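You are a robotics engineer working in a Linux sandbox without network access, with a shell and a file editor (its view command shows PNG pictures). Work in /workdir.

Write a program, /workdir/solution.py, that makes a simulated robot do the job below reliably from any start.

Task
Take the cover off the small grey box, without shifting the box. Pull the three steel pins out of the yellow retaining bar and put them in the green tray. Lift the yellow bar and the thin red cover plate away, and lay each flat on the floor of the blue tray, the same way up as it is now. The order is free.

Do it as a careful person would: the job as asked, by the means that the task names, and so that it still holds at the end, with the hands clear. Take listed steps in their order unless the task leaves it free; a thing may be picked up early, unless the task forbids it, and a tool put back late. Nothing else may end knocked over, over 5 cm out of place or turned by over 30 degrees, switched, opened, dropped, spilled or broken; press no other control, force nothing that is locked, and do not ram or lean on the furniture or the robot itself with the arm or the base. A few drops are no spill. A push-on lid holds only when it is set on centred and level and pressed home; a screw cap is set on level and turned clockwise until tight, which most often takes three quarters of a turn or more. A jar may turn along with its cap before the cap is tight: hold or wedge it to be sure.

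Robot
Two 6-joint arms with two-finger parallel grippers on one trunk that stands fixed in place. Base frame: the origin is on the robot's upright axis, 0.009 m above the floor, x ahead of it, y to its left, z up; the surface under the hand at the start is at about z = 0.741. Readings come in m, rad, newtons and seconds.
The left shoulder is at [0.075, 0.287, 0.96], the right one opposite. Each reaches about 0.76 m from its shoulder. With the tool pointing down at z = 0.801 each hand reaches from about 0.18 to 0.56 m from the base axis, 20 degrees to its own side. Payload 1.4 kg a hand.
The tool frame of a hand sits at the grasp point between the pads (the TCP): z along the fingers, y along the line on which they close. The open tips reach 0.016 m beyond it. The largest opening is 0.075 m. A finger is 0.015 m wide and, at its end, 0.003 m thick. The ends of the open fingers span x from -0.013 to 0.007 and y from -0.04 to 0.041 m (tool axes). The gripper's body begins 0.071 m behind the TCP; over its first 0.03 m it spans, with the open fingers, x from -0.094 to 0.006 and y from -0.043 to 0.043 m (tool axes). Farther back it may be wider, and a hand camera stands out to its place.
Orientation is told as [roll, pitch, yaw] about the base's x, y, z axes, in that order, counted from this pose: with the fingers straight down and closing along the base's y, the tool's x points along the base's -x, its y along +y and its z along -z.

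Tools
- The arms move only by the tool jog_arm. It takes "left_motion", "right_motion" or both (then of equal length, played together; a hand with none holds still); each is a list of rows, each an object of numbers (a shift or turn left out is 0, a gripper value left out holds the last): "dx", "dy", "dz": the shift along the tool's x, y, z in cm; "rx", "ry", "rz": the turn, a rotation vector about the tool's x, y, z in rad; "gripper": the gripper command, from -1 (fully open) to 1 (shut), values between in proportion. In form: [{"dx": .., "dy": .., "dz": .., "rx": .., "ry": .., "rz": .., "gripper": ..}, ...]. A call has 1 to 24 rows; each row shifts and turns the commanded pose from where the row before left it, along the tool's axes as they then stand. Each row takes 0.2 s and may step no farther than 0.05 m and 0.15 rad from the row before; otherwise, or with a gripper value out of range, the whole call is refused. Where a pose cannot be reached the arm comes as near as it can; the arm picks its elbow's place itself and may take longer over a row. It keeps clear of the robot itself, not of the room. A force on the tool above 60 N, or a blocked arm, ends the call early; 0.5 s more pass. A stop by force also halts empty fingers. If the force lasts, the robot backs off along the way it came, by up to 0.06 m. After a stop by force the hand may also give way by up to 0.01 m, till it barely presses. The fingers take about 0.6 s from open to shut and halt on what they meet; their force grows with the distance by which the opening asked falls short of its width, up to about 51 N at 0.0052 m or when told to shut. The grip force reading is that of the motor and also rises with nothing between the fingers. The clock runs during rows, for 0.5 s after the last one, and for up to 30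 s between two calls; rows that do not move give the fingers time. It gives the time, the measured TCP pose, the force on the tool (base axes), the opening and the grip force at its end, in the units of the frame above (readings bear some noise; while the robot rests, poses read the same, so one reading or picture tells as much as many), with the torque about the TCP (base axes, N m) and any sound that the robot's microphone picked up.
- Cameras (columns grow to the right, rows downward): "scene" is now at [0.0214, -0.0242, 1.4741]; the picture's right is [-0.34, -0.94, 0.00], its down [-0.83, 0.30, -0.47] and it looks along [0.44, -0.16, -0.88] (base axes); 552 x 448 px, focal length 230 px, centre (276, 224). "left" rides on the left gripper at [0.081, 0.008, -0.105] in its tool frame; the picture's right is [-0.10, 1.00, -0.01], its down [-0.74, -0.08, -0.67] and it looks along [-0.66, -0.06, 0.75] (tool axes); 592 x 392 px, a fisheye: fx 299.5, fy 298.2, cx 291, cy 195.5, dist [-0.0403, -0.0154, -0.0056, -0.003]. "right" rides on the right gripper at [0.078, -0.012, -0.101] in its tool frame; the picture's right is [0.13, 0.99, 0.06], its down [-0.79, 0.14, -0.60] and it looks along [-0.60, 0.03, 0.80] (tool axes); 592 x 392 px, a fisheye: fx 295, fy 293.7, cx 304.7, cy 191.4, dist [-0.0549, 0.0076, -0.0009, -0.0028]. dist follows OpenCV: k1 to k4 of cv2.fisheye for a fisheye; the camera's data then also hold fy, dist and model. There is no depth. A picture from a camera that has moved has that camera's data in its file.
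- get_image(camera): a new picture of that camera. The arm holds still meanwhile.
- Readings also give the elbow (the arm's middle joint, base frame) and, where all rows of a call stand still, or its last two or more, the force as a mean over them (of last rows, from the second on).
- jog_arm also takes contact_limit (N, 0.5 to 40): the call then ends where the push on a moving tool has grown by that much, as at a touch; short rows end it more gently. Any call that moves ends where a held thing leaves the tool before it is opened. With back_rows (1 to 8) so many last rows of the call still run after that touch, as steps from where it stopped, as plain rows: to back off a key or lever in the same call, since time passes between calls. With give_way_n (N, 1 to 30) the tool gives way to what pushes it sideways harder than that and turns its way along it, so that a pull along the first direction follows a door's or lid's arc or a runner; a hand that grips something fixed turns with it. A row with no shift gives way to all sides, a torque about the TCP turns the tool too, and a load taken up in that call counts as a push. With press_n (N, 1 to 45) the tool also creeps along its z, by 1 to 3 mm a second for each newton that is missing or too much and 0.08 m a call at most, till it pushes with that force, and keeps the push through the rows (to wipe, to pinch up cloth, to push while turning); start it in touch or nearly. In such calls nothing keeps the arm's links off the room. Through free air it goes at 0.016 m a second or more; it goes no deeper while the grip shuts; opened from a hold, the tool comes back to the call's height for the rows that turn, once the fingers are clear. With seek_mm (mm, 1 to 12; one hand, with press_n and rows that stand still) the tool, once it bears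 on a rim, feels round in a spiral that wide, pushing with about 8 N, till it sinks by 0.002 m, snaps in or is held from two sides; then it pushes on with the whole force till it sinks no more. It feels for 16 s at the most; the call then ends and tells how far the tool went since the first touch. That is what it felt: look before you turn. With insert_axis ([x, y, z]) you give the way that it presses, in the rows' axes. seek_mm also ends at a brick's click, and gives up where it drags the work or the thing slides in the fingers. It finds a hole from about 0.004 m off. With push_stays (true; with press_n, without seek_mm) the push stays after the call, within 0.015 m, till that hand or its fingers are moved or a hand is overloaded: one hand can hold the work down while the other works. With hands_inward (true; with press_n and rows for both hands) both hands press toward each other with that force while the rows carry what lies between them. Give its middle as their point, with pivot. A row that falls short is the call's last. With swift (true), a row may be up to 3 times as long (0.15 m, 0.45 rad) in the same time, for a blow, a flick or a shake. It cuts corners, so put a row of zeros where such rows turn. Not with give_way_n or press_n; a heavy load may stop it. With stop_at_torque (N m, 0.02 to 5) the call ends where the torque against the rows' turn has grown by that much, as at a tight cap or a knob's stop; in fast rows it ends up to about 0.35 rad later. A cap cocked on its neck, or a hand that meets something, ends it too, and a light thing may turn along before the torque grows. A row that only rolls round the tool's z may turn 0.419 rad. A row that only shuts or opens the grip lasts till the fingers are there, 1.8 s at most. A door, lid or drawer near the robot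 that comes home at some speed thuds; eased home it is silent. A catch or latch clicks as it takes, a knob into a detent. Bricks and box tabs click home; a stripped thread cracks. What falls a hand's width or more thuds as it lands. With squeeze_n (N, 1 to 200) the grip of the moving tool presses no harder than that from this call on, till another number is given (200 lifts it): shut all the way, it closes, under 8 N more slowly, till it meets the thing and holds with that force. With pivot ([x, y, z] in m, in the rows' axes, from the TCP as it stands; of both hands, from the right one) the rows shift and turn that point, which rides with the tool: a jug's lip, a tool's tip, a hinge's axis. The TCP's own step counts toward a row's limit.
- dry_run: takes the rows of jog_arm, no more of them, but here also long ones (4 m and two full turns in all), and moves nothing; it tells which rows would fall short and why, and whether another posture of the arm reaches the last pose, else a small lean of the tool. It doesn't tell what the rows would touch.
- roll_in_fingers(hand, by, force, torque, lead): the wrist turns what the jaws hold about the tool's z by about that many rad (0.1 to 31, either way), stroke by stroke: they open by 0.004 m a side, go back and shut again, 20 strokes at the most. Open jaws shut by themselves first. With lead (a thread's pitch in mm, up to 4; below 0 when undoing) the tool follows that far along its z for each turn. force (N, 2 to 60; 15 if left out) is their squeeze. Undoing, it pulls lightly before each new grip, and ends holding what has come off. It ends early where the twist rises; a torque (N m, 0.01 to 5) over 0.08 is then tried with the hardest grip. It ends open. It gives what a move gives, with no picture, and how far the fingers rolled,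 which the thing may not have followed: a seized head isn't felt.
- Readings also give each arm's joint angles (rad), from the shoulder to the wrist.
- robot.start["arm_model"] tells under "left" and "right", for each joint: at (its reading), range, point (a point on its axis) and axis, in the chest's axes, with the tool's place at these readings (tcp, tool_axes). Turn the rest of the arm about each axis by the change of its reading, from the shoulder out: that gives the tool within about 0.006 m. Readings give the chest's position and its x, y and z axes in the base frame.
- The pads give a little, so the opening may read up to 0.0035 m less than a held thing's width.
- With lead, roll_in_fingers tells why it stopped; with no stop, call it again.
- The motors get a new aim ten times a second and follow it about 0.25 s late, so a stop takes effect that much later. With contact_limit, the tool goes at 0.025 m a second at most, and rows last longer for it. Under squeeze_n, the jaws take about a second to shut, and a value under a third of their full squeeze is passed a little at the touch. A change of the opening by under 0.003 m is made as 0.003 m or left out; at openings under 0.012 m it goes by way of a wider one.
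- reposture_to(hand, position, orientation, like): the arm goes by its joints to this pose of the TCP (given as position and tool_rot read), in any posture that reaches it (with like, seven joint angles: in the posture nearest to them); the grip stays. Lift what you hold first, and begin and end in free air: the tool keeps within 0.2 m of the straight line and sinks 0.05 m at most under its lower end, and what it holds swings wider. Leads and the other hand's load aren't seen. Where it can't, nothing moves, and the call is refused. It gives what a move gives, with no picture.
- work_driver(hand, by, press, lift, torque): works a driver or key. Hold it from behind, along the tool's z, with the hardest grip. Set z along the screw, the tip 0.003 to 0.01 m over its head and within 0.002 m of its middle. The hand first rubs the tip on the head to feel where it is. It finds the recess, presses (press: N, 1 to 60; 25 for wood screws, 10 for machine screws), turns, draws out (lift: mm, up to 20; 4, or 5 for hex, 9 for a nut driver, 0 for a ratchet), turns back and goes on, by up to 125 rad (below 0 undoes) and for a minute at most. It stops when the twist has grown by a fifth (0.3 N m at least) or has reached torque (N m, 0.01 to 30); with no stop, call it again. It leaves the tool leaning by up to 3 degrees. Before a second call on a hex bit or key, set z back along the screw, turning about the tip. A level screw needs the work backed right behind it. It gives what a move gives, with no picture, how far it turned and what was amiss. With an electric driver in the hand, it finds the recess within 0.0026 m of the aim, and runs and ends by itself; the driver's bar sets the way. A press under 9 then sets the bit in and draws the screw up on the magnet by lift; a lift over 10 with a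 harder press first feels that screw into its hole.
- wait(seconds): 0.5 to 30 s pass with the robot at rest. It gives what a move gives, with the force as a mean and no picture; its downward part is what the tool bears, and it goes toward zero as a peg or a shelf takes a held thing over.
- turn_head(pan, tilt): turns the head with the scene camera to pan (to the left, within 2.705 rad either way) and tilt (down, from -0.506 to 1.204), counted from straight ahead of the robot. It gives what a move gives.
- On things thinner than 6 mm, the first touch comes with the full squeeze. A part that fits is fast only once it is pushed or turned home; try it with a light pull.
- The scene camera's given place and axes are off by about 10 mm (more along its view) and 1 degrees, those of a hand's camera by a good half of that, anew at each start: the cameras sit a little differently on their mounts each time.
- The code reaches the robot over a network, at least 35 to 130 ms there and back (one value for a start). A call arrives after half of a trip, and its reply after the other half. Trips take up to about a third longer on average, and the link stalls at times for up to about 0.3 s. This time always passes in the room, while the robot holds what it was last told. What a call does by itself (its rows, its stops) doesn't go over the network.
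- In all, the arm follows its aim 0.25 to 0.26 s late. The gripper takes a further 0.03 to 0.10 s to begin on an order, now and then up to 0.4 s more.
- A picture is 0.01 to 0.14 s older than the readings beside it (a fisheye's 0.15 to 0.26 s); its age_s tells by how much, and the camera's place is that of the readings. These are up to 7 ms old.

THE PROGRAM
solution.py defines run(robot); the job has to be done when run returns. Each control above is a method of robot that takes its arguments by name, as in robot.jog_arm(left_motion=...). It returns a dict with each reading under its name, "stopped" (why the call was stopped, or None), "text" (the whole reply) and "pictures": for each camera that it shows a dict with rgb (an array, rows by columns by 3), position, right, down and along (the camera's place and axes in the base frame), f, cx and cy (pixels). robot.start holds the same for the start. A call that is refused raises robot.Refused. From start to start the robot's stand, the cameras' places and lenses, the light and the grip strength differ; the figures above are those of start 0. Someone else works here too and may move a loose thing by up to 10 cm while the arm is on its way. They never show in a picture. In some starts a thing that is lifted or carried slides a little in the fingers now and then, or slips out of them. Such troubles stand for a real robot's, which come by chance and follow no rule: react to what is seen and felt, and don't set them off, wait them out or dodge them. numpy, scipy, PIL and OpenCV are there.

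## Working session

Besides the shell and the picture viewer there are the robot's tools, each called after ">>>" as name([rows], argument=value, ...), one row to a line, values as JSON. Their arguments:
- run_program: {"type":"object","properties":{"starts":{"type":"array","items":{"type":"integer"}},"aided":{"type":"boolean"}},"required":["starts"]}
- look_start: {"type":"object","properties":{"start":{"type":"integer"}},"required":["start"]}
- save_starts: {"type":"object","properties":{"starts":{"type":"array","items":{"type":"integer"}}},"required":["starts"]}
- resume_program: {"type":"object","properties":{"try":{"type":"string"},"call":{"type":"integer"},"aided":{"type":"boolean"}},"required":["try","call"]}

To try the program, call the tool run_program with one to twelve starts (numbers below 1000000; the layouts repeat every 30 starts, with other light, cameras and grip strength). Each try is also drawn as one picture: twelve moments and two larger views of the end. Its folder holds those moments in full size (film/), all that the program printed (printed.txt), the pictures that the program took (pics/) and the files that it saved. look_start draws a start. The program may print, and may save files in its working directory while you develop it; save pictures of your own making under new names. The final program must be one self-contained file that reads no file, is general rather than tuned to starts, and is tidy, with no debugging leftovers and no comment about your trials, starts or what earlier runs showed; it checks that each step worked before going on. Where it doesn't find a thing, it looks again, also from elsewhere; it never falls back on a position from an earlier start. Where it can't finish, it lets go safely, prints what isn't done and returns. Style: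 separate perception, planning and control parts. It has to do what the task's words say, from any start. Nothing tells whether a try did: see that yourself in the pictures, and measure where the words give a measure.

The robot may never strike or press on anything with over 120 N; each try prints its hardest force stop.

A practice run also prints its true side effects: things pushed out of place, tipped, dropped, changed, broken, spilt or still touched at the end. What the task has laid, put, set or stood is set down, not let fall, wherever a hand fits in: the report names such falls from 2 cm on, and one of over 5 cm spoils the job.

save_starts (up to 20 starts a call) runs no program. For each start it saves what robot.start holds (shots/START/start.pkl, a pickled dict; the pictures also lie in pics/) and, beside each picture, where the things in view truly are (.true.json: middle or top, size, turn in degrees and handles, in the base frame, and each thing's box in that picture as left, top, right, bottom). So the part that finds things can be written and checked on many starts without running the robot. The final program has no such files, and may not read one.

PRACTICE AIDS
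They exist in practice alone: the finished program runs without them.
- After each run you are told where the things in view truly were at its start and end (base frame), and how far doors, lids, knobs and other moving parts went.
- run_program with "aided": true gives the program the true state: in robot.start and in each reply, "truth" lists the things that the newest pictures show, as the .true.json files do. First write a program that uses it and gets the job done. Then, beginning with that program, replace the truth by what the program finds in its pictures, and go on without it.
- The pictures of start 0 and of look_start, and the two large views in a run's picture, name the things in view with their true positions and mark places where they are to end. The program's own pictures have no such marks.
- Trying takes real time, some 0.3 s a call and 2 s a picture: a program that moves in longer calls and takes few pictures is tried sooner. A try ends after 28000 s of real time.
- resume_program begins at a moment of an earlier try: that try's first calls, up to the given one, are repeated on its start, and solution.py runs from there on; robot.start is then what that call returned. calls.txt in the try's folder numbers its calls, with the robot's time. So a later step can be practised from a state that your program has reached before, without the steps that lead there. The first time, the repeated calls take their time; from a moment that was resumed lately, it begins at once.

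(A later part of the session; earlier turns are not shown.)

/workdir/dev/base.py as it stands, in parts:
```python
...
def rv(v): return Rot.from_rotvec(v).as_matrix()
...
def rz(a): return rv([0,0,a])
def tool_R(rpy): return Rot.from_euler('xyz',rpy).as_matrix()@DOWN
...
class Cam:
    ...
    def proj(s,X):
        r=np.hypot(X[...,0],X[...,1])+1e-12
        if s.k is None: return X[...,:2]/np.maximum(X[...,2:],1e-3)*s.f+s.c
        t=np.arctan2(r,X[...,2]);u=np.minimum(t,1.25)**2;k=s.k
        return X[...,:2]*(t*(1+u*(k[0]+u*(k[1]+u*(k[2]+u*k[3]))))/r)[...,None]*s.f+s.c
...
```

View /workdir/v/a.png

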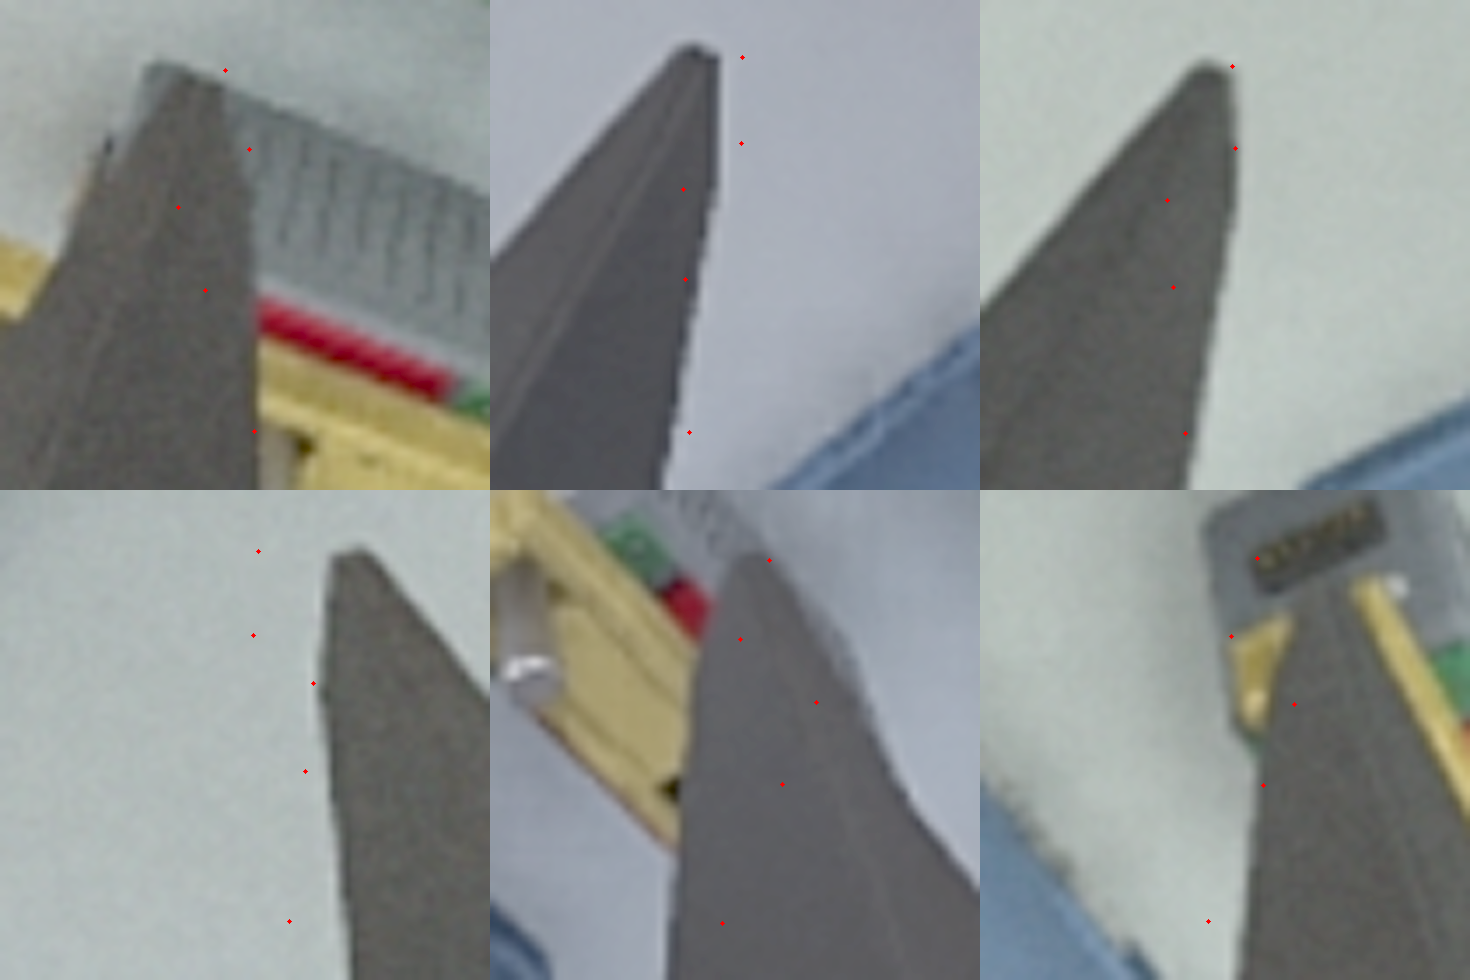

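```bash
cd /workdir; cat >> dev/base.py <<'E'
def profiles(img,px,n,offs):
    t=np.stack([-n[:,1],n[:,0]],1);out=0
    for a in (-1.,0.,1.):
        P=(px[:,None]+a*t[:,None]+offs[...,None]*n[:,None]).astype(np.float32)
        out=out+cv2.remap(img,P[...,0],P[...,1],cv2.INTER_LINEAR,borderMode=cv2.BORDER_REPLICATE)
    return out/3
def sharpen(rgb,px,n,d):
    w=np.arange(-2.5,2.51,.5)
    for i in range(3):
        c=profiles(rgb,px,n,d[:,None]+w);a=c[:,:3].mean(1);b=c[:,-3:].mean(1)
        t=((c[:,2:-2]-b[:,None])*(a-b)[:,None]).sum(2)/(((a-b)**2).sum(1)[:,None]+1e-6)
        d=d+np.clip((t.mean(1)-.5)*3.5,-.6,.6)
    return d,np.linalg.norm(a-b,axis=1)
E
cat > t_fi2.py <<'E'
import sys,os; sys.path.insert(0,'dev')
from base import *
np.set_printoptions(precision=1,suppress=True,linewidth=200)
# mean finger picture, rectified on tool planes
acc=[0,0];n=0
z,u=np.meshgrid(np.arange(0.03,-0.09,-0.00015),np.arange(-0.07,0.02,0.00015),indexing='ij')
for s in os.listdir('shots'):
  d=pickle.load(open(f'shots/{s}/start.pkl','rb'))
  for c in ('left','right'):
    pic=d['pictures'][c];C=Cam(pic);R=tool_R(d[c+'_tool_rot']);p=np.array(d[c+'_position'])
    g=pic['rgb'].mean(2).astype(np.float32)
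    for sg in (-1,1):
      for i,X in enumerate([np.stack([u,0*u+sg*.0375,z],-1),np.stack([0*u+.006,sg*(u+.09),z],-1)]):
        px=C.proj((X@R.T+p-C.p)@C.R).astype(np.float32)
        acc[i]=acc[i]+cv2.remap(g,px[...,0],px[...,1],1)
      n+=1
im=np.hstack(acc)/n;im=cv2.cvtColor(np.clip(im*1.5,0,255).astype(np.uint8),cv2.COLOR_GRAY2BGR)
for a in range(0,1200,1):
    if abs((a*.15)%10)<.15: im[::4,a]=(0,0,255)
    if a<800 and abs((a*.15)%10)<.15: im[a,::4]=(0,0,255)
cv2.imwrite('v/a.png',im)
E
python3 t_fi2.py
```

```text
(no output)
```

View /workdir/v/a.png

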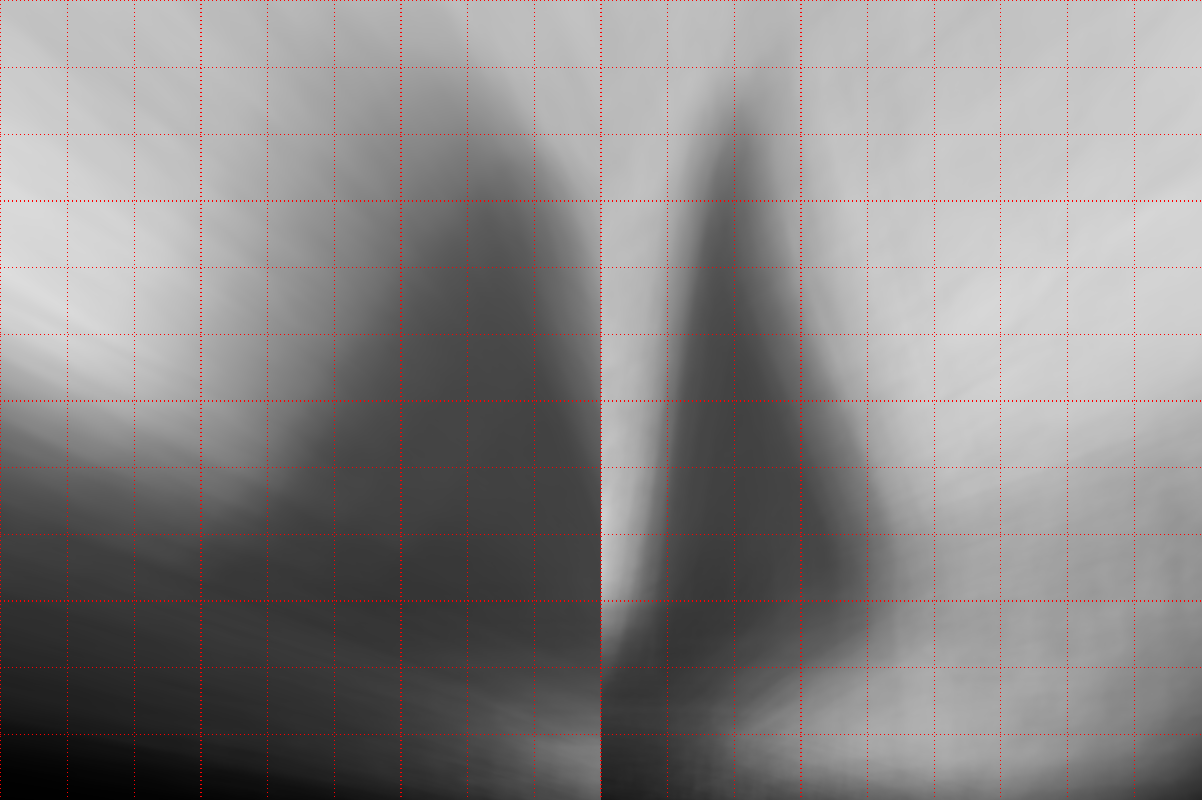

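```bash
cd /workdir; cat > t_fi3.py <<'E'
import sys,os; sys.path.insert(0,'dev')
from base import *
import scipy.sparse as sp, scipy.sparse.linalg as spl
np.set_printoptions(precision=2,suppress=True,linewidth=200)
V0=np.array([[-27,0,-34],[-20,0,-19],[-13,0,-3],[-4,0,16],[6,0,16],[6,2,16],[6,5,3],[6,8,-8],[6,12,-18],[6,18,-32],[6,23,-45]])/1000.
groups=[]
def item(pic,rd,c):
    C=Cam(pic);R=tool_R(rd[c+'_tool_rot']);p=np.array(rd[c+'_position'])
    C.mp=R.T@(C.p-p);C.mR=R.T@C.R;C.rgb=pic['rgb'].astype(np.float32);C.L=np.log(C.rgb.max(2)+10);C.op=rd[c+'_opening'];return C
for run in ['005_start8','006_start0','006_start1','006_start2']:
    st,LOG,MOV=pickle.load(open(f'runs/{run}/log.pkl','rb'))
    for c in('left','right'):
        g=[item(l['pic'],l['read'],c) for l in LOG if l['cam']==c]
        mp=np.mean([C.mp for C in g],0);mR=Rot.from_matrix([C.mR for C in g]).mean().as_matrix()
        if run=='005_start8': print(np.std([C.mp for C in g],0)*1000,sorted(C.op for C in g))
        for C in g:
            C.mp,C.mR=mp,mR
            o=np.array([.075,.0525,.03,.01125,0]);C.op=o[np.abs(o-C.op).argmin()]
        groups.append(g)
for s in os.listdir('shots'):
    d=pickle.load(open(f'shots/{s}/start.pkl','rb'))
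    for c in ('left','right'): groups.append([item(d['pictures'][c],d,c)])
ns=[8,8,8,6,3,8,8,8,8,8]
seg=np.concatenate([[i]*n for i,n in enumerate(ns)]);fr=np.concatenate([(np.arange(n)+.5)/n if n>3 else [.35,.5,.65] for n in ns])
def pts(C,V,x,eps=0):
    P=V[seg]+(V[seg+1]-V[seg])*(fr[:,None]+eps)+[0,C.op/2,0];P=np.vstack([P,P*[1,-1,1]])
    return C.proj(((P-C.mp)@C.mR-x[:3])@rv(x[3:]))
N=len(seg);sgn=np.r_[np.ones(N),-np.ones(N)]
def lin(C,V,x,withV=False):
    px=pts(C,V,x);t=pts(C,V,x,.01)-px;t/=np.linalg.norm(t,axis=1)[:,None];n=np.stack([t[:,1],-t[:,0]],1)*sgn[:,None]
    J=np.stack([((pts(C,V,x+e*1e-5)-px)*n).sum(1)*1e5 for e in np.eye(6)],1)
    JV=np.stack([((pts(C,V+e.reshape(-1,3)*1e-5,x)-px)*n).sum(1)*1e5 for e in np.eye(V.size)],1) if withV else None
    return px,n,J,JV
def meas(C,px,n,reach):
    o=np.arange(-reach-1.5,reach+1.51,.5);f=profiles(C.L,px,n,o);g=f[:,6:]-f[:,:-6];o=o[3:-3]
    g=g-np.clip(f[:,:-6]-np.percentile(f[:,0],30)-.3,0,9)
    i=(g*np.exp(-.5*(o/reach)**2)).argmax(1);d,c=sharpen(C.rgb,px,n,o[i]);ok=(g[np.arange(len(i)),i]>.25)
    if C.op<.02: ok&=np.tile(seg>=(5 if C.op<.005 else 4),2)
    return d,ok
sig=np.array([.003,.003,.005,.01,.01,.01]);X=np.zeros((len(groups),6));V=V0.copy()
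for rnd in range(7):
    for gi,g in enumerate(groups):
        if rnd<2: X[gi]=0
        for reach in ([16,12,8,5] if rnd<2 else [3]):
            A=[];b=[]
            for C in [C for C in g if C.op>.05][:4]:
                px,n,J,_=lin(C,V,X[gi]);d,ok=meas(C,px,n,reach);A.append(J[ok]);b.append(d[ok])
            A=np.vstack(A);b=np.concatenate(b);dx=np.zeros(6)
            for c in np.geomspace(reach,max(.5,reach/8),6):
                w=1/(1+((b-A@dx)/c)**2)**2/max(1,c)**2/4
                dx=np.linalg.solve(A.T@(A*w[:,None])+np.diag(sig**-2),A.T@(w*b)-X[gi]/sig**2)
            if rnd<2: X[gi]+=dx
    nv=V.size;H=np.zeros((nv+X.size,)*2);r=np.zeros(nv+X.size);res=[[] for _ in ns]
    for gi,g in enumerate(groups):
        ix=np.r_[:nv,nv+6*gi:nv+6*gi+6]
        for C in g:
            px,n,J,JV=lin(C,V,X[gi],True);d,ok=meas(C,px,n,4 if rnd<3 else 2);A=np.hstack([JV,J]);w=ok/(1+(d/[3,2,1,.7,.5,.5,.5][rnd])**2)**2*4
            H[np.ix_(ix,ix)]+=A.T@(A*w[:,None]);r[ix]+=A.T@(w*d)
            for i in range(len(ns)): res[i]+=list(d[ok&np.tile(seg==i,2)])
    pri=np.r_[np.full(nv,.003),np.tile(sig,len(groups))]**-2.
    dd=np.linalg.solve(H+np.diag(pri),r-pri*np.r_[(V-V0).ravel(),X.ravel()]);V+=dd[:nv].reshape(-1,3);X+=dd[nv:].reshape(-1,6)
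    print(rnd,np.array([np.median(np.abs(a)) for a in res]))
print(V*1000);print('mean',X.mean(0)*1000,'std',X.std(0)*1000,'max',np.abs(X).max(0)*1000);print(X[:8]*1000)
pickle.dump((V,X),open('dev/finger.pkl','wb'))
o=[]
for gi,k in [(0,0),(1,3),(3,2),(20,0)]:
    C=groups[gi][k];im=cv2.resize(C.rgb[...,::-1].astype(np.uint8),None,fx=2.5,fy=2.5,interpolation=2)
    for q in pts(C,V,X[gi]): cv2.circle(im,tuple(((q+.5)*2.5).astype(int)),1,(0,0,255),-1)
    o.append(im[300:800,300:1250])
cv2.imwrite('v/a.png',np.vstack([np.hstack(o[:2]),np.hstack(o[2:])]))
E
time python3 t_fi3.py
```

```text
[0.15 0.2  0.1 ] [0.0, 0.0, 0.0, 0.0, 0.0302, 0.0302, 0.0522, 0.0749, 0.0749, 0.075, 0.075]
[0.17 0.18 0.13] [0.0, 0.0, 0.0, 0.0, 0.0, 0.0, 0.0108, 0.0109, 0.0112, 0.03, 0.03, 0.0304, 0.0524, 0.0525, 0.0529, 0.0531, 0.0531, 0.0745, 0.0745, 0.0749, 0.075, 0.075, 0.075, 0.075, 0.075, 0.075, 0.075, 0.075, 0.075, 0.075]
0 [2.64 1.91 1.05 1.08 0.99 2.08 1.29 0.48 0.33 0.38]
1 [0.49 0.23 0.29 0.27 0.21 0.34 0.32 0.22 0.2  0.22]
2 [0.13 0.14 0.16 0.16 0.14 0.31 0.27 0.19 0.18 0.17]
3 [0.12 0.12 0.14 0.14 0.12 0.3  0.23 0.16 0.15 0.15]
4 [0.11 0.12 0.13 0.13 0.11 0.28 0.19 0.14 0.14 0.13]
5 [0.11 0.12 0.13 0.13 0.1  0.23 0.16 0.13 0.13 0.13]
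6 [0.11 0.12 0.12 0.12 0.1  0.19 0.15 0.13 0.12 0.13]
[[-37.24   1.66 -25.  ]
 [-26.86   1.01 -13.07]
 [-15.36   0.25  -0.17]
 [ -2.8    0.28  13.92]
 [  7.62   0.28  13.85]
 [  8.84   2.14  13.12]
 [  8.66   2.97  11.7 ]
 [  8.67   7.36 -12.84]
 [  8.86   8.08 -15.59]
 [  8.86  15.42 -33.07]
 [  8.87  20.82 -45.92]]
mean [ 0.06  0.06 -0.29 -0.03  0.02  1.19] std [3.3  2.99 6.4  5.04 5.58 6.01] max [ 8.07  7.66 15.96 12.15 15.22 17.56]
[[ -1.15   0.6   -0.65  -1.92  -4.71  -1.17]
 [  3.45  -0.17  10.74   8.33  -4.9    5.36]
 [ -2.15  -1.69   7.24  -6.11   0.41  -2.09]
 [  3.55   1.72  -5.23   3.81  -9.94  -2.27]
 [  4.64   6.18  14.13  -2.43   6.08   5.78]
 [ -4.12   5.41   2.    -4.35   1.54  -9.83]
 [ -1.04  -0.12  -8.93   3.32   1.84   7.69]
 [  0.95  -1.94 -10.46  -0.09   1.43   3.75]]
real	0m10.444s
user	0m9.724s
sys	0m0.899s
```

View /workdir/v/a.png

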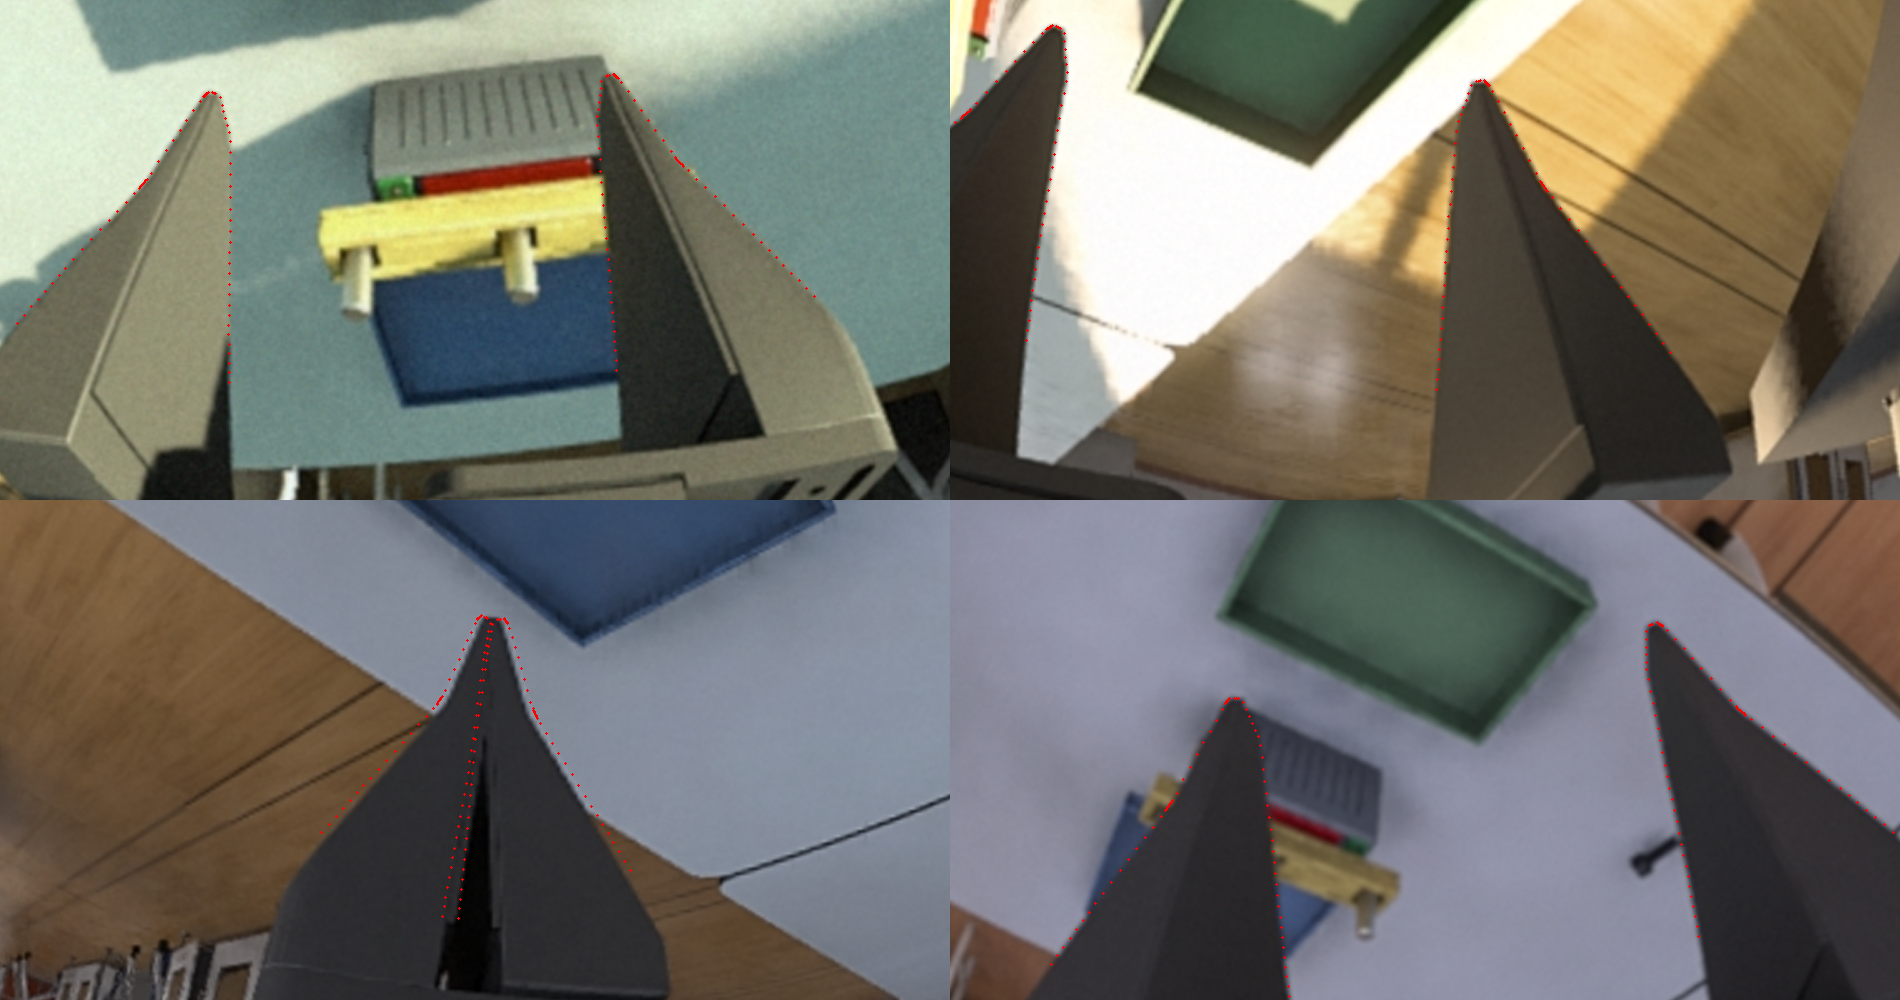

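```bash
cd /workdir; python3 - <<'E'
s=open('t_fi3.py').read()
s=s.replace("V0=np.array([[-27,0,-34],[-20,0,-19],[-13,0,-3],[-4,0,16],[6,0,16],[6,2,16],[6,5,3],[6,8,-8],[6,12,-18],[6,18,-32],[6,23,-45]])/1000.",
"V0=np.array([[-39,1.5,-25],[-28,1,-12],[-16,0,1],[-4,0,16],[6,0,16],[7,2,15.5],[7,2.8,14],[7,7.3,-11],[7,8.1,-14],[7,15.4,-32],[7,20.8,-45]])/1000.")
s=s.replace("ns=[8,8,8,6,3,8,8,8,8,8]","ns=[8,8,8,6,3,3,16,3,10,8]").replace("4 if rnd<3 else 2","6 if rnd<6 else 3").replace("range(7):","range(14):").replace("[3,2,1,.7,.5,.5,.5][rnd])**2)**2*4","([5,5,4,4,3,2,1.5,1,1]+[.7]*9)[rnd])**2)**2*(4 if C.op<.07 else 1)")
s=s.replace("for i in range(len(ns)): res[i]+=list(d[ok&np.tile(seg==i,2)])","for i in range(len(ns)): res[i]+=list(d[ok&np.tile(seg==i,2)]);RES.setdefault((rnd,C.op,i),[]).extend(d[ok&np.tile(seg==i,2)])").replace("groups=[]","groups=[];RES={}")
s+="\nfor o in [.075,.0525,.03,.01125,0]: print(o,np.array([np.median(RES[13,o,i]) if RES[13,o,i] else 0 for i in range(len(ns))]))\n"
open('t_fi3.py','w').write(s)
E
python3 t_fi3.py | tail -30
```

```text
9 [0.21 0.18 0.17 0.17 0.21 0.26 0.38 0.33 0.29 0.23]
10 [0.22 0.18 0.17 0.17 0.2  0.25 0.36 0.31 0.27 0.22]
11 [0.22 0.18 0.17 0.17 0.19 0.25 0.35 0.31 0.26 0.21]
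12 [0.22 0.18 0.17 0.17 0.19 0.24 0.34 0.3  0.26 0.21]
13 [0.22 0.18 0.17 0.17 0.18 0.23 0.34 0.29 0.25 0.21]
[[-38.37   1.47 -25.58]
 [-27.35   0.81 -12.76]
 [-15.98   0.09   0.31]
 [ -3.4    0.21  14.96]
 [  6.89   0.22  14.85]
 [  9.52   1.12  11.84]
 [ 10.     1.83  10.28]
 [ 10.2    6.12 -14.71]
 [ 10.55   6.72 -17.44]
 [ 10.75  12.94 -32.75]
 [ 10.87  18.35 -45.94]]
mean [-0.08  0.07  0.84  0.42 -0.01  1.02] std [3.05 2.9  6.48 5.71 7.98 5.94] max [ 6.72  7.25 15.44 21.3  19.33 15.88]
[[ -1.46   0.92   0.84   2.71  -3.07   1.71]
 [  2.93   0.38  12.32  15.1   -2.51   6.18]
 [ -2.49  -1.17   9.21  -0.38   3.05  -2.06]
 [  4.46   2.27  -3.34   8.92 -15.65  -1.01]
 [  3.93   5.91  15.44  -2.96  11.37   5.09]
 [ -3.2    5.91   3.65   1.08  -4.26  -9.33]
 [ -0.92   2.51  -7.64  21.3    1.89   5.1 ]
 [  2.65   0.44  -8.79  14.81  -8.74   4.07]]
0.075 [ 0.11  0.07  0.07  0.08  0.15 -0.04 -0.27 -0.24 -0.16 -0.16]
0.0525 [-0.   -0.04 -0.08 -0.17 -0.07  0.08  0.31  0.15  0.06 -0.04]
0.03 [-0.13 -0.08 -0.09  0.   -0.12  0.21  1.05  0.91  0.74  0.68]
0.01125 [ 0.    0.    0.    0.   -0.08  0.29  1.59  1.47  1.42  1.53]
0 [ 0.    0.    0.    0.    0.   -0.4  -0.22 -0.13 -0.1  -0.06]
```

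```bash
cd /workdir; sed -i 's/        groups.append(g)/        groups.append([C for C in g if C.op>0])/; s/\[.075,.0525,.03,.01125,0\]: print/[.075,.0525,.03,.01125]: print/' t_fi3.py; python3 t_fi3.py | tail -25
```

```text
13 [0.13 0.13 0.14 0.13 0.12 0.12 0.12 0.12 0.12 0.13]
[[-38.7    1.76 -25.25]
 [-27.39   1.01 -12.53]
 [-15.98   0.25   0.27]
 [ -3.35   0.35  14.86]
 [  7.11   0.3   14.62]
 [  8.59   1.73  13.54]
 [  8.12   2.95  13.32]
 [  8.27   7.36 -11.94]
 [  8.54   7.8  -14.35]
 [  8.59  15.18 -32.06]
 [  8.64  20.61 -45.08]]
mean [-0.05  0.02  0.34  0.13 -0.14  1.03] std [3.28 3.   6.5  4.82 5.12 5.82] max [ 8.15  7.5  15.15 11.22 13.37 16.59]
[[ -0.22   0.52   0.3   -1.41 -10.75   2.08]
 [  3.51  -0.33  11.66   8.94  -6.06   5.58]
 [ -2.09  -1.8    8.24  -5.2    0.21  -1.96]
 [  3.71   1.73  -4.24   4.67 -11.06  -2.19]
 [  4.57   6.03  14.96  -2.87   6.83   5.63]
 [ -4.04   5.28   2.84  -4.04   0.9   -9.84]
 [ -0.99  -0.    -8.16   4.92   2.13   7.45]
 [  1.08  -1.82  -9.63   1.18   0.58   3.79]]
0.075 [ 0.02  0.01  0.03  0.04  0.02  0.   -0.05 -0.06 -0.05 -0.05]
0.0525 [-0.07 -0.09 -0.11 -0.17 -0.1   0.07  0.14  0.13  0.12  0.14]
0.03 [ 0.07  0.08  0.02  0.06  0.   -0.01  0.06  0.07  0.04  0.06]
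0.01125 [ 0.    0.    0.    0.    0.14 -0.06 -0.16 -0.14 -0.13 -0.15]
```

```bash
cd /workdir; cat > dev/vis.py <<'E'
from base import *
FINGER=np.array([[-38.7,1.76,-25.25],[-27.39,1.01,-12.53],[-15.98,.25,.27],[-3.35,.35,14.86],[7.11,.3,14.62],[8.59,1.73,13.54],[8.12,2.95,13.32],[8.27,7.36,-11.94],[8.54,7.8,-14.35],[8.59,15.18,-32.06],[8.64,20.61,-45.08]])/1000
def unit(v): return v/(np.linalg.norm(v,axis=-1,keepdims=True)+1e-12)
class Thing:
    def __init__(s,name,size,r,col,p,R): s.name,s.h,s.r,s.col,s.p,s.R=name,np.array(size)/2,r,col,np.array(p,float),R
    def outline(s,eye,step):
        e=(eye-s.p)@s.R;P=[];M=[];T=[];E=[];I=np.eye(3);core=s.h-s.r
        for a in range(3):
            b,c=(a+1)%3,(a+2)%3;n=max(1,int(2*core[a]/step));u=((np.arange(n)+.5)/n*2-1)*core[a]
            for sb in(-1,1):
                for sc in(-1,1):
                    C=I[b]*sb*core[b]+I[c]*sc*core[c];m=unit(np.cross(I[a],e-C));m*=np.sign(m[b]*sb+m[c]*sc)
                    if m[b]*sb>0 and m[c]*sc>0:
                        P.append(C+s.r*m+u[:,None]*I[a]);M+=[m]*n;T+=[I[a]]*n;E+=[a*4+(sb>0)*2+(sc>0)]*n
        return np.vstack(P)@s.R.T+s.p,np.array(M)@s.R.T,np.array(T)@s.R.T,np.array(E)
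    def hides(s,eye,P,margin):
        e=(eye-s.p)@s.R;d=(P-eye)@s.R;d[np.abs(d)<1e-9]=1e-9;h=s.h+margin
        a,b=(-h-e)/d,(h-e)/d;t0=np.minimum(a,b).max(1);t1=np.maximum(a,b).min(1)
        return (t0<t1)&(t1>0)&(t0<1-(0.001+4*margin)/np.linalg.norm(d,axis=1))
def feats(rgb):
    L=np.log(cv2.GaussianBlur(rgb,(0,0),.7)+15);r,g,b=L[...,0],L[...,1],L[...,2]
    return dict(blue=b-r-.25*g,green=g-(r+b)/2-.5*np.clip(np.abs(r-b)-.25,0,9)-.15*g,yellow=np.minimum(r,g)-b-np.clip(np.abs(r-g-.08)-.1,0,9),red=r-np.maximum(g,b),dark=-L.max(2))
def hand_mask(C,mp,mR,op):
    m=np.zeros(C.rgb.shape[:2],np.uint8)
    pr=lambda X:C.proj((X-mp)@mR).round().astype(np.int32)
    ch=np.vstack([[[-.07,.003,-.06]],FINGER,[[.009,.025,-.055],[.009,.026,-.075],[-.03,.026,-.1],[-.07,.003,-.1]]])+[0,op/2,0]
    for sg in(-1,1): cv2.fillPoly(m,[pr(ch*[1,sg,1])],1)
    y=np.linspace(-.055,.055,9);b=pr(np.stack([0*y-.0,y,0*y-.056],1));cv2.fillPoly(m,[np.vstack([b,[[b[-1,0],999],[b[0,0],999]]])],1)
    v,u=np.indices(m.shape);m|=(np.hypot((u-C.c[0])/C.f[0],(v-C.c[1])/C.f[1])>.97)
    return cv2.dilate(m,np.ones((9,9),np.uint8))
def samples(C,p,R,things,t):
    P,M,T,E=t.outline(p,4*np.linalg.norm(t.p-p)/C.f[0]);pr=lambda X:C.proj((X-p)@R)
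    px=pr(P);tt=unit(pr(P+1e-4*T)-px);n=np.stack([tt[:,1],-tt[:,0]],1);sc=((pr(P+1e-4*M)-px)*n).sum(1)*1e4;n*=np.sign(sc)[:,None];sc=np.abs(sc)
    H,W=C.mask.shape;ok=(px>3).all(1)&(px<[W-4,H-4]).all(1)&(((P-p)@R)[:,2]>0.01)
    ip=np.clip(px.round().astype(int),0,[W-1,H-1]);ok&=C.mask[ip[:,1],ip[:,0]]==0
    for o in things:
        if o is not t: ok&=~o.hides(p,P,.001)
    return P[ok],M[ok],px[ok],n[ok],sc[ok],E[ok]
TH=dict(blue=.15,green=.08,yellow=.15,red=.25,dark=.15)
def find(C,col,px,n,reach):
    o=np.arange(-reach-2,reach+2.01,.5);f=profiles(C.F[col],px,n,o);g=f[:,:-8]-f[:,8:];o=o[4:-4]
    g[profiles(C.mask.astype(np.float32),px,n,o)>0]=0
    i=(np.minimum(g,4*TH[col]+.1*g)*np.exp(-.5*(o/reach)**2)).argmax(1);d,c=sharpen(C.rgb,px,n,o[i])
    return d,g[np.arange(len(i)),i]>TH[col],o[i]
E
cat > t_v1.py <<'E'
import sys,os; sys.path.insert(0,'dev')
from vis import *
np.set_printoptions(precision=1,suppress=True,linewidth=200)
V,X=pickle.load(open('dev/finger.pkl','rb'));OUT=[];ims=[];ER={}
for ri,run in enumerate(['005_start8','006_start0','006_start1','006_start2']):
    st,LOG,MOV=pickle.load(open(f'runs/{run}/log.pkl','rb'))
    T={t['name']:dict(t,centre=t.get('centre',t.get('top'))) for l in LOG for t in l['truth']}
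    b=np.array(T['dowel pin holder']['centre']);z=b[2]-.072;g=np.array(T['pass tray']['centre']);w=np.array(T['workpiece tray']['centre']);R=rz(np.arctan2(*(w-g)[1::-1])+np.pi/2)
    th=[Thing('bar',[.137,.025,.016],.001,'yellow',b,R),Thing('plate',[.06,.04,.004],.0005,'red',[*b[:2],z+.062],R),Thing('box',[.1,.045,.06],.003,'dark',[*b[:2],z+.03],R),
        Thing('green',[.15,.1,.025],.001,'green',[*g[:2],z+.0125],R),Thing('blue',[.16,.15,.014],.001,'blue',[*w[:2],z+.007],R)]
    pins=[Thing('pin',[.01,.01,.036],.001,None,b+R@[k*.056,0,.014],R) for k in(-1,0,1)]
    views=[]
    for l in LOG:
        c=l['cam']
        if c=='scene': continue
        C=Cam(l['pic']);C.rgb=l['pic']['rgb'].astype(np.float32);C.F=feats(C.rgb);rd=l['read'];x=X[2*ri+(c=='right')]
        C.tR=tool_R(rd[c+'_tool_rot']);C.tp=np.array(rd[c+'_position']);C.p=C.p+C.R@x[:3];C.R=C.R@rv(x[3:]);C.l=l
        C.mp=C.tR.T@(C.p-C.tp);C.mR=C.tR.T@C.R;C.mask=hand_mask(C,C.mp,C.mR,rd[c+'_opening']);C.x=np.zeros(6);views.append(C)
    def pose(C): D=rv(C.x[3:]);return C.tp+C.x[:3]+D@(C.p-C.tp),D@C.R
    sig=np.array([.008]*3+[.06]*3)
    def rows(C,reach):
        p,Rc=pose(C);A=[];B=[];D=[];I=[]
        for ti,t in enumerate(th):
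            P,M,px,n,sc,E=samples(C,p,Rc,th+pins,t)
            if len(P)==0: continue
            d,ok,d0=find(C,t.col,px,n,reach);ok2=ok&(t.name!='box')
            A.append((-np.c_[M,np.cross(P-C.tp,M)]*sc[:,None])[ok2]);D.append(d[ok2])
            J=np.zeros((len(P),6))
            if ti>=3: J[:,3*ti-9:3*ti-6]=np.c_[M[:,:2],np.cross(P-t.p,M)[:,2]]*sc[:,None]
            B.append(J[ok2]);I.append((t.name,px,n,d,ok,sc,E))
        return np.vstack(A),np.vstack(B),np.concatenate(D),I
    for C in views:
        try:
          for reach in [30,20,10,5,3]:
            A,B,d,I=rows(C,reach);dx=np.zeros(6)
            for c in np.geomspace(reach,max(.5,reach/8),6):
                w=1/(1+((d-A@dx)/c)**2)**2/max(1,c)**2/2
                dx=np.linalg.solve(A.T@(A*w[:,None])+np.diag(sig**-2),A.T@(w*d)-C.x/sig**2)
            C.x+=dx
        except ValueError: C.x=None
    views=[C for C in views if C.x is not None]
    for it in range(6):
        n=6+6*len(views);H=np.eye(n)*1e2;r=np.zeros(n)
        for i,C in enumerate(views):
            A,B,d,C.I=rows(C,3);w=1/(1+(d/(1.5 if it<3 else .7))**2)**2*4;J=np.c_[B,A];ix=np.r_[:6,6+6*i:12+6*i];H[np.ix_(ix,ix)]+=J.T@(J*w[:,None]);r[ix]+=J.T@(w*d);C.H=A.T@(A*w[:,None]);C.d=d
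        dd=np.linalg.solve(H,r)
        for i,C in enumerate(views): C.x+=dd[6+6*i:12+6*i]
        for k in(0,1): t=th[3+k];t.p[:2]+=dd[3*k:3*k+2];t.R=rz(dd[3*k+2])@t.R
    print(run,'tray shift mm',(th[3].p-g)[:2]*1000,(th[4].p-T['workpiece tray']['centre'])[:2]*1000,'med res',np.median([np.median(np.abs(C.d)) for C in views]))
    for i,C in enumerate(views):
        sd=np.sqrt(np.diag(np.linalg.inv(C.H+np.eye(6))))
        if i%6==0 and ri<2: print(C.l['cam'],C.x*1000,sd*1000,len(C.d),(np.abs(C.d)<1).mean().round(2))
        OUT.append(dict(run=run,cam=C.l['cam'],x=C.x,H=C.H,read=C.l['read'],cmd=C.l['cmd'],inl=(np.abs(C.d)<1).mean()))
        for nm,px,n,d,ok,sc,E in C.I:
            for e in set(E): ER.setdefault((nm,e),[]).extend((d/sc*1000)[ok&(E==e)])
        if i==[5,8,13,32][ri]:
            im=cv2.resize(C.rgb[...,::-1].astype(np.uint8),None,fx=1.6,fy=1.6,interpolation=2)
            for nm,px,n,d,ok,sc,E in C.I:
                for q,o in zip(px,ok&(np.abs(d)<1)): cv2.circle(im,tuple(((q+.5)*1.6).astype(int)),1,(255,0,255) if o else (0,0,255),-1)
            cv2.drawContours(im,[(c*1.6).astype(int) for c in cv2.findContours(C.mask,1,1)[0]],-1,(0,255,0));ims.append(im)
for nm in ['bar','plate','box','green','blue']: print(nm,np.array([np.median(ER[nm,e]) if len(ER.get((nm,e),[]))>20 else np.nan for e in range(12)]).round(2).tolist())
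pickle.dump(OUT,open('dev/poses.pkl','wb'))
cv2.imwrite('v/a.png',np.vstack([np.hstack(ims[:2]),np.hstack(ims[2:])]))
E
time python3 t_v1.py
```

```text
005_start8 tray shift mm [-2.   1.1] [-0.2 -0.8] med res 0.20123836398124695
right [ -0.9   5.8   4.7  -8.  -64.2 -20.7] [0.2 0.1 0.2 1.1 1.  0.7] 299 0.83
right [ -2.2  -0.7   6.8  -2.8 -77.6  -9.7] [ 0.8  3.   0.6 12.1  4.2  6.7] 92 1.0
right [ -1.6   7.    5.9  -9.9 -63.8 -13.8] [0.3 0.2 0.3 1.3 1.2 0.8] 252 0.79
right [ -1.7   1.8   2.4 -20.4 -64.7 -15.2] [0.2 0.2 0.2 1.1 1.1 0.8] 244 0.91
right [ -1.4   7.6   4.8 -12.  -66.5 -16.5] [0.1 0.1 0.1 0.8 0.9 0.5] 361 0.92
left [  1.9   1.1  -0.1   6.3 -18.6 -26.2] [0.3 0.2 0.2 1.4 1.8 0.7] 216 0.89
left [ -1.1   2.6   1.4  22.8 -20.4 -16.6] [0.3 0.2 0.2 1.  1.1 0.8] 224 0.92
006_start0 tray shift mm [-0.3 -0.4] [ 1.1 -0.5] med res 0.20214718580245972
right [  2.1  -5.7  -1.  -18.7  20.3  -1.5] [0.1 0.2 0.1 1.1 0.8 0.6] 342 0.92
right [ 0.9 -7.7 -0.1  3.8 27.9 10.6] [0.5 0.9 0.3 3.7 2.7 2.4] 140 0.94
right [  1.   -3.5  -0.  -16.4  19.9   3.7] [0.2 0.2 0.2 1.2 1.1 0.6] 295 0.93
right [ 1.4 -1.5 -2.3  4.4 22.7  6.2] [0.2 0.2 0.2 1.1 1.  0.7] 241 0.96
right [  1.6  -3.5  -0.9 -15.4  18.8   6.3] [0.1 0.1 0.1 1.  0.9 0.5] 360 0.94
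left [  4.    4.3  -2.4  40.6  -4.1 -25.9] [0.2 0.2 0.1 1.3 1.3 0.6] 255 0.99
left [ 0.9  2.1 -2.4 71.9 -2.7 -4.7] [0.3 0.5 0.3 1.8 2.  1.6] 143 0.97
left [  4.1   4.6  -2.   49.6  -9.  -26.4] [0.2 0.2 0.2 1.1 1.  0.5] 265 0.99
006_start1 tray shift mm [-0.3 -0.5] [1.7 0.1] med res 0.15246910601854324
006_start2 tray shift mm [-0.6 -0.2] [ 0.9 -1.5] med res 0.23889785259962082
bar [0.08, -0.08, 0.01, 0.09, 0.06, -0.04, 0.13, 0.12, -0.12, 0.06, 0.1, 0.26]
plate [-0.23, 0.83, -0.23, 0.39, -0.47, -0.54, 0.03, 0.41, 0.18, -0.05, -0.1, -0.31]
box [0.31, 0.1, -0.09, -0.31, -0.14, -0.28, 0.33, 0.71, -0.41, -0.09, 0.11, -0.01]
green [-0.1, 0.0, -0.01, -0.1, -0.07, 0.04, -0.03, 0.02, -0.39, 0.41, 0.12, 0.12]
blue [nan, -0.05, -0.28, -0.42, 0.0, 0.07, 0.02, -0.0, 0.08, 0.41, nan, 0.43]
real	0m14.710s
user	0m14.650s
sys	0m0.264s
```

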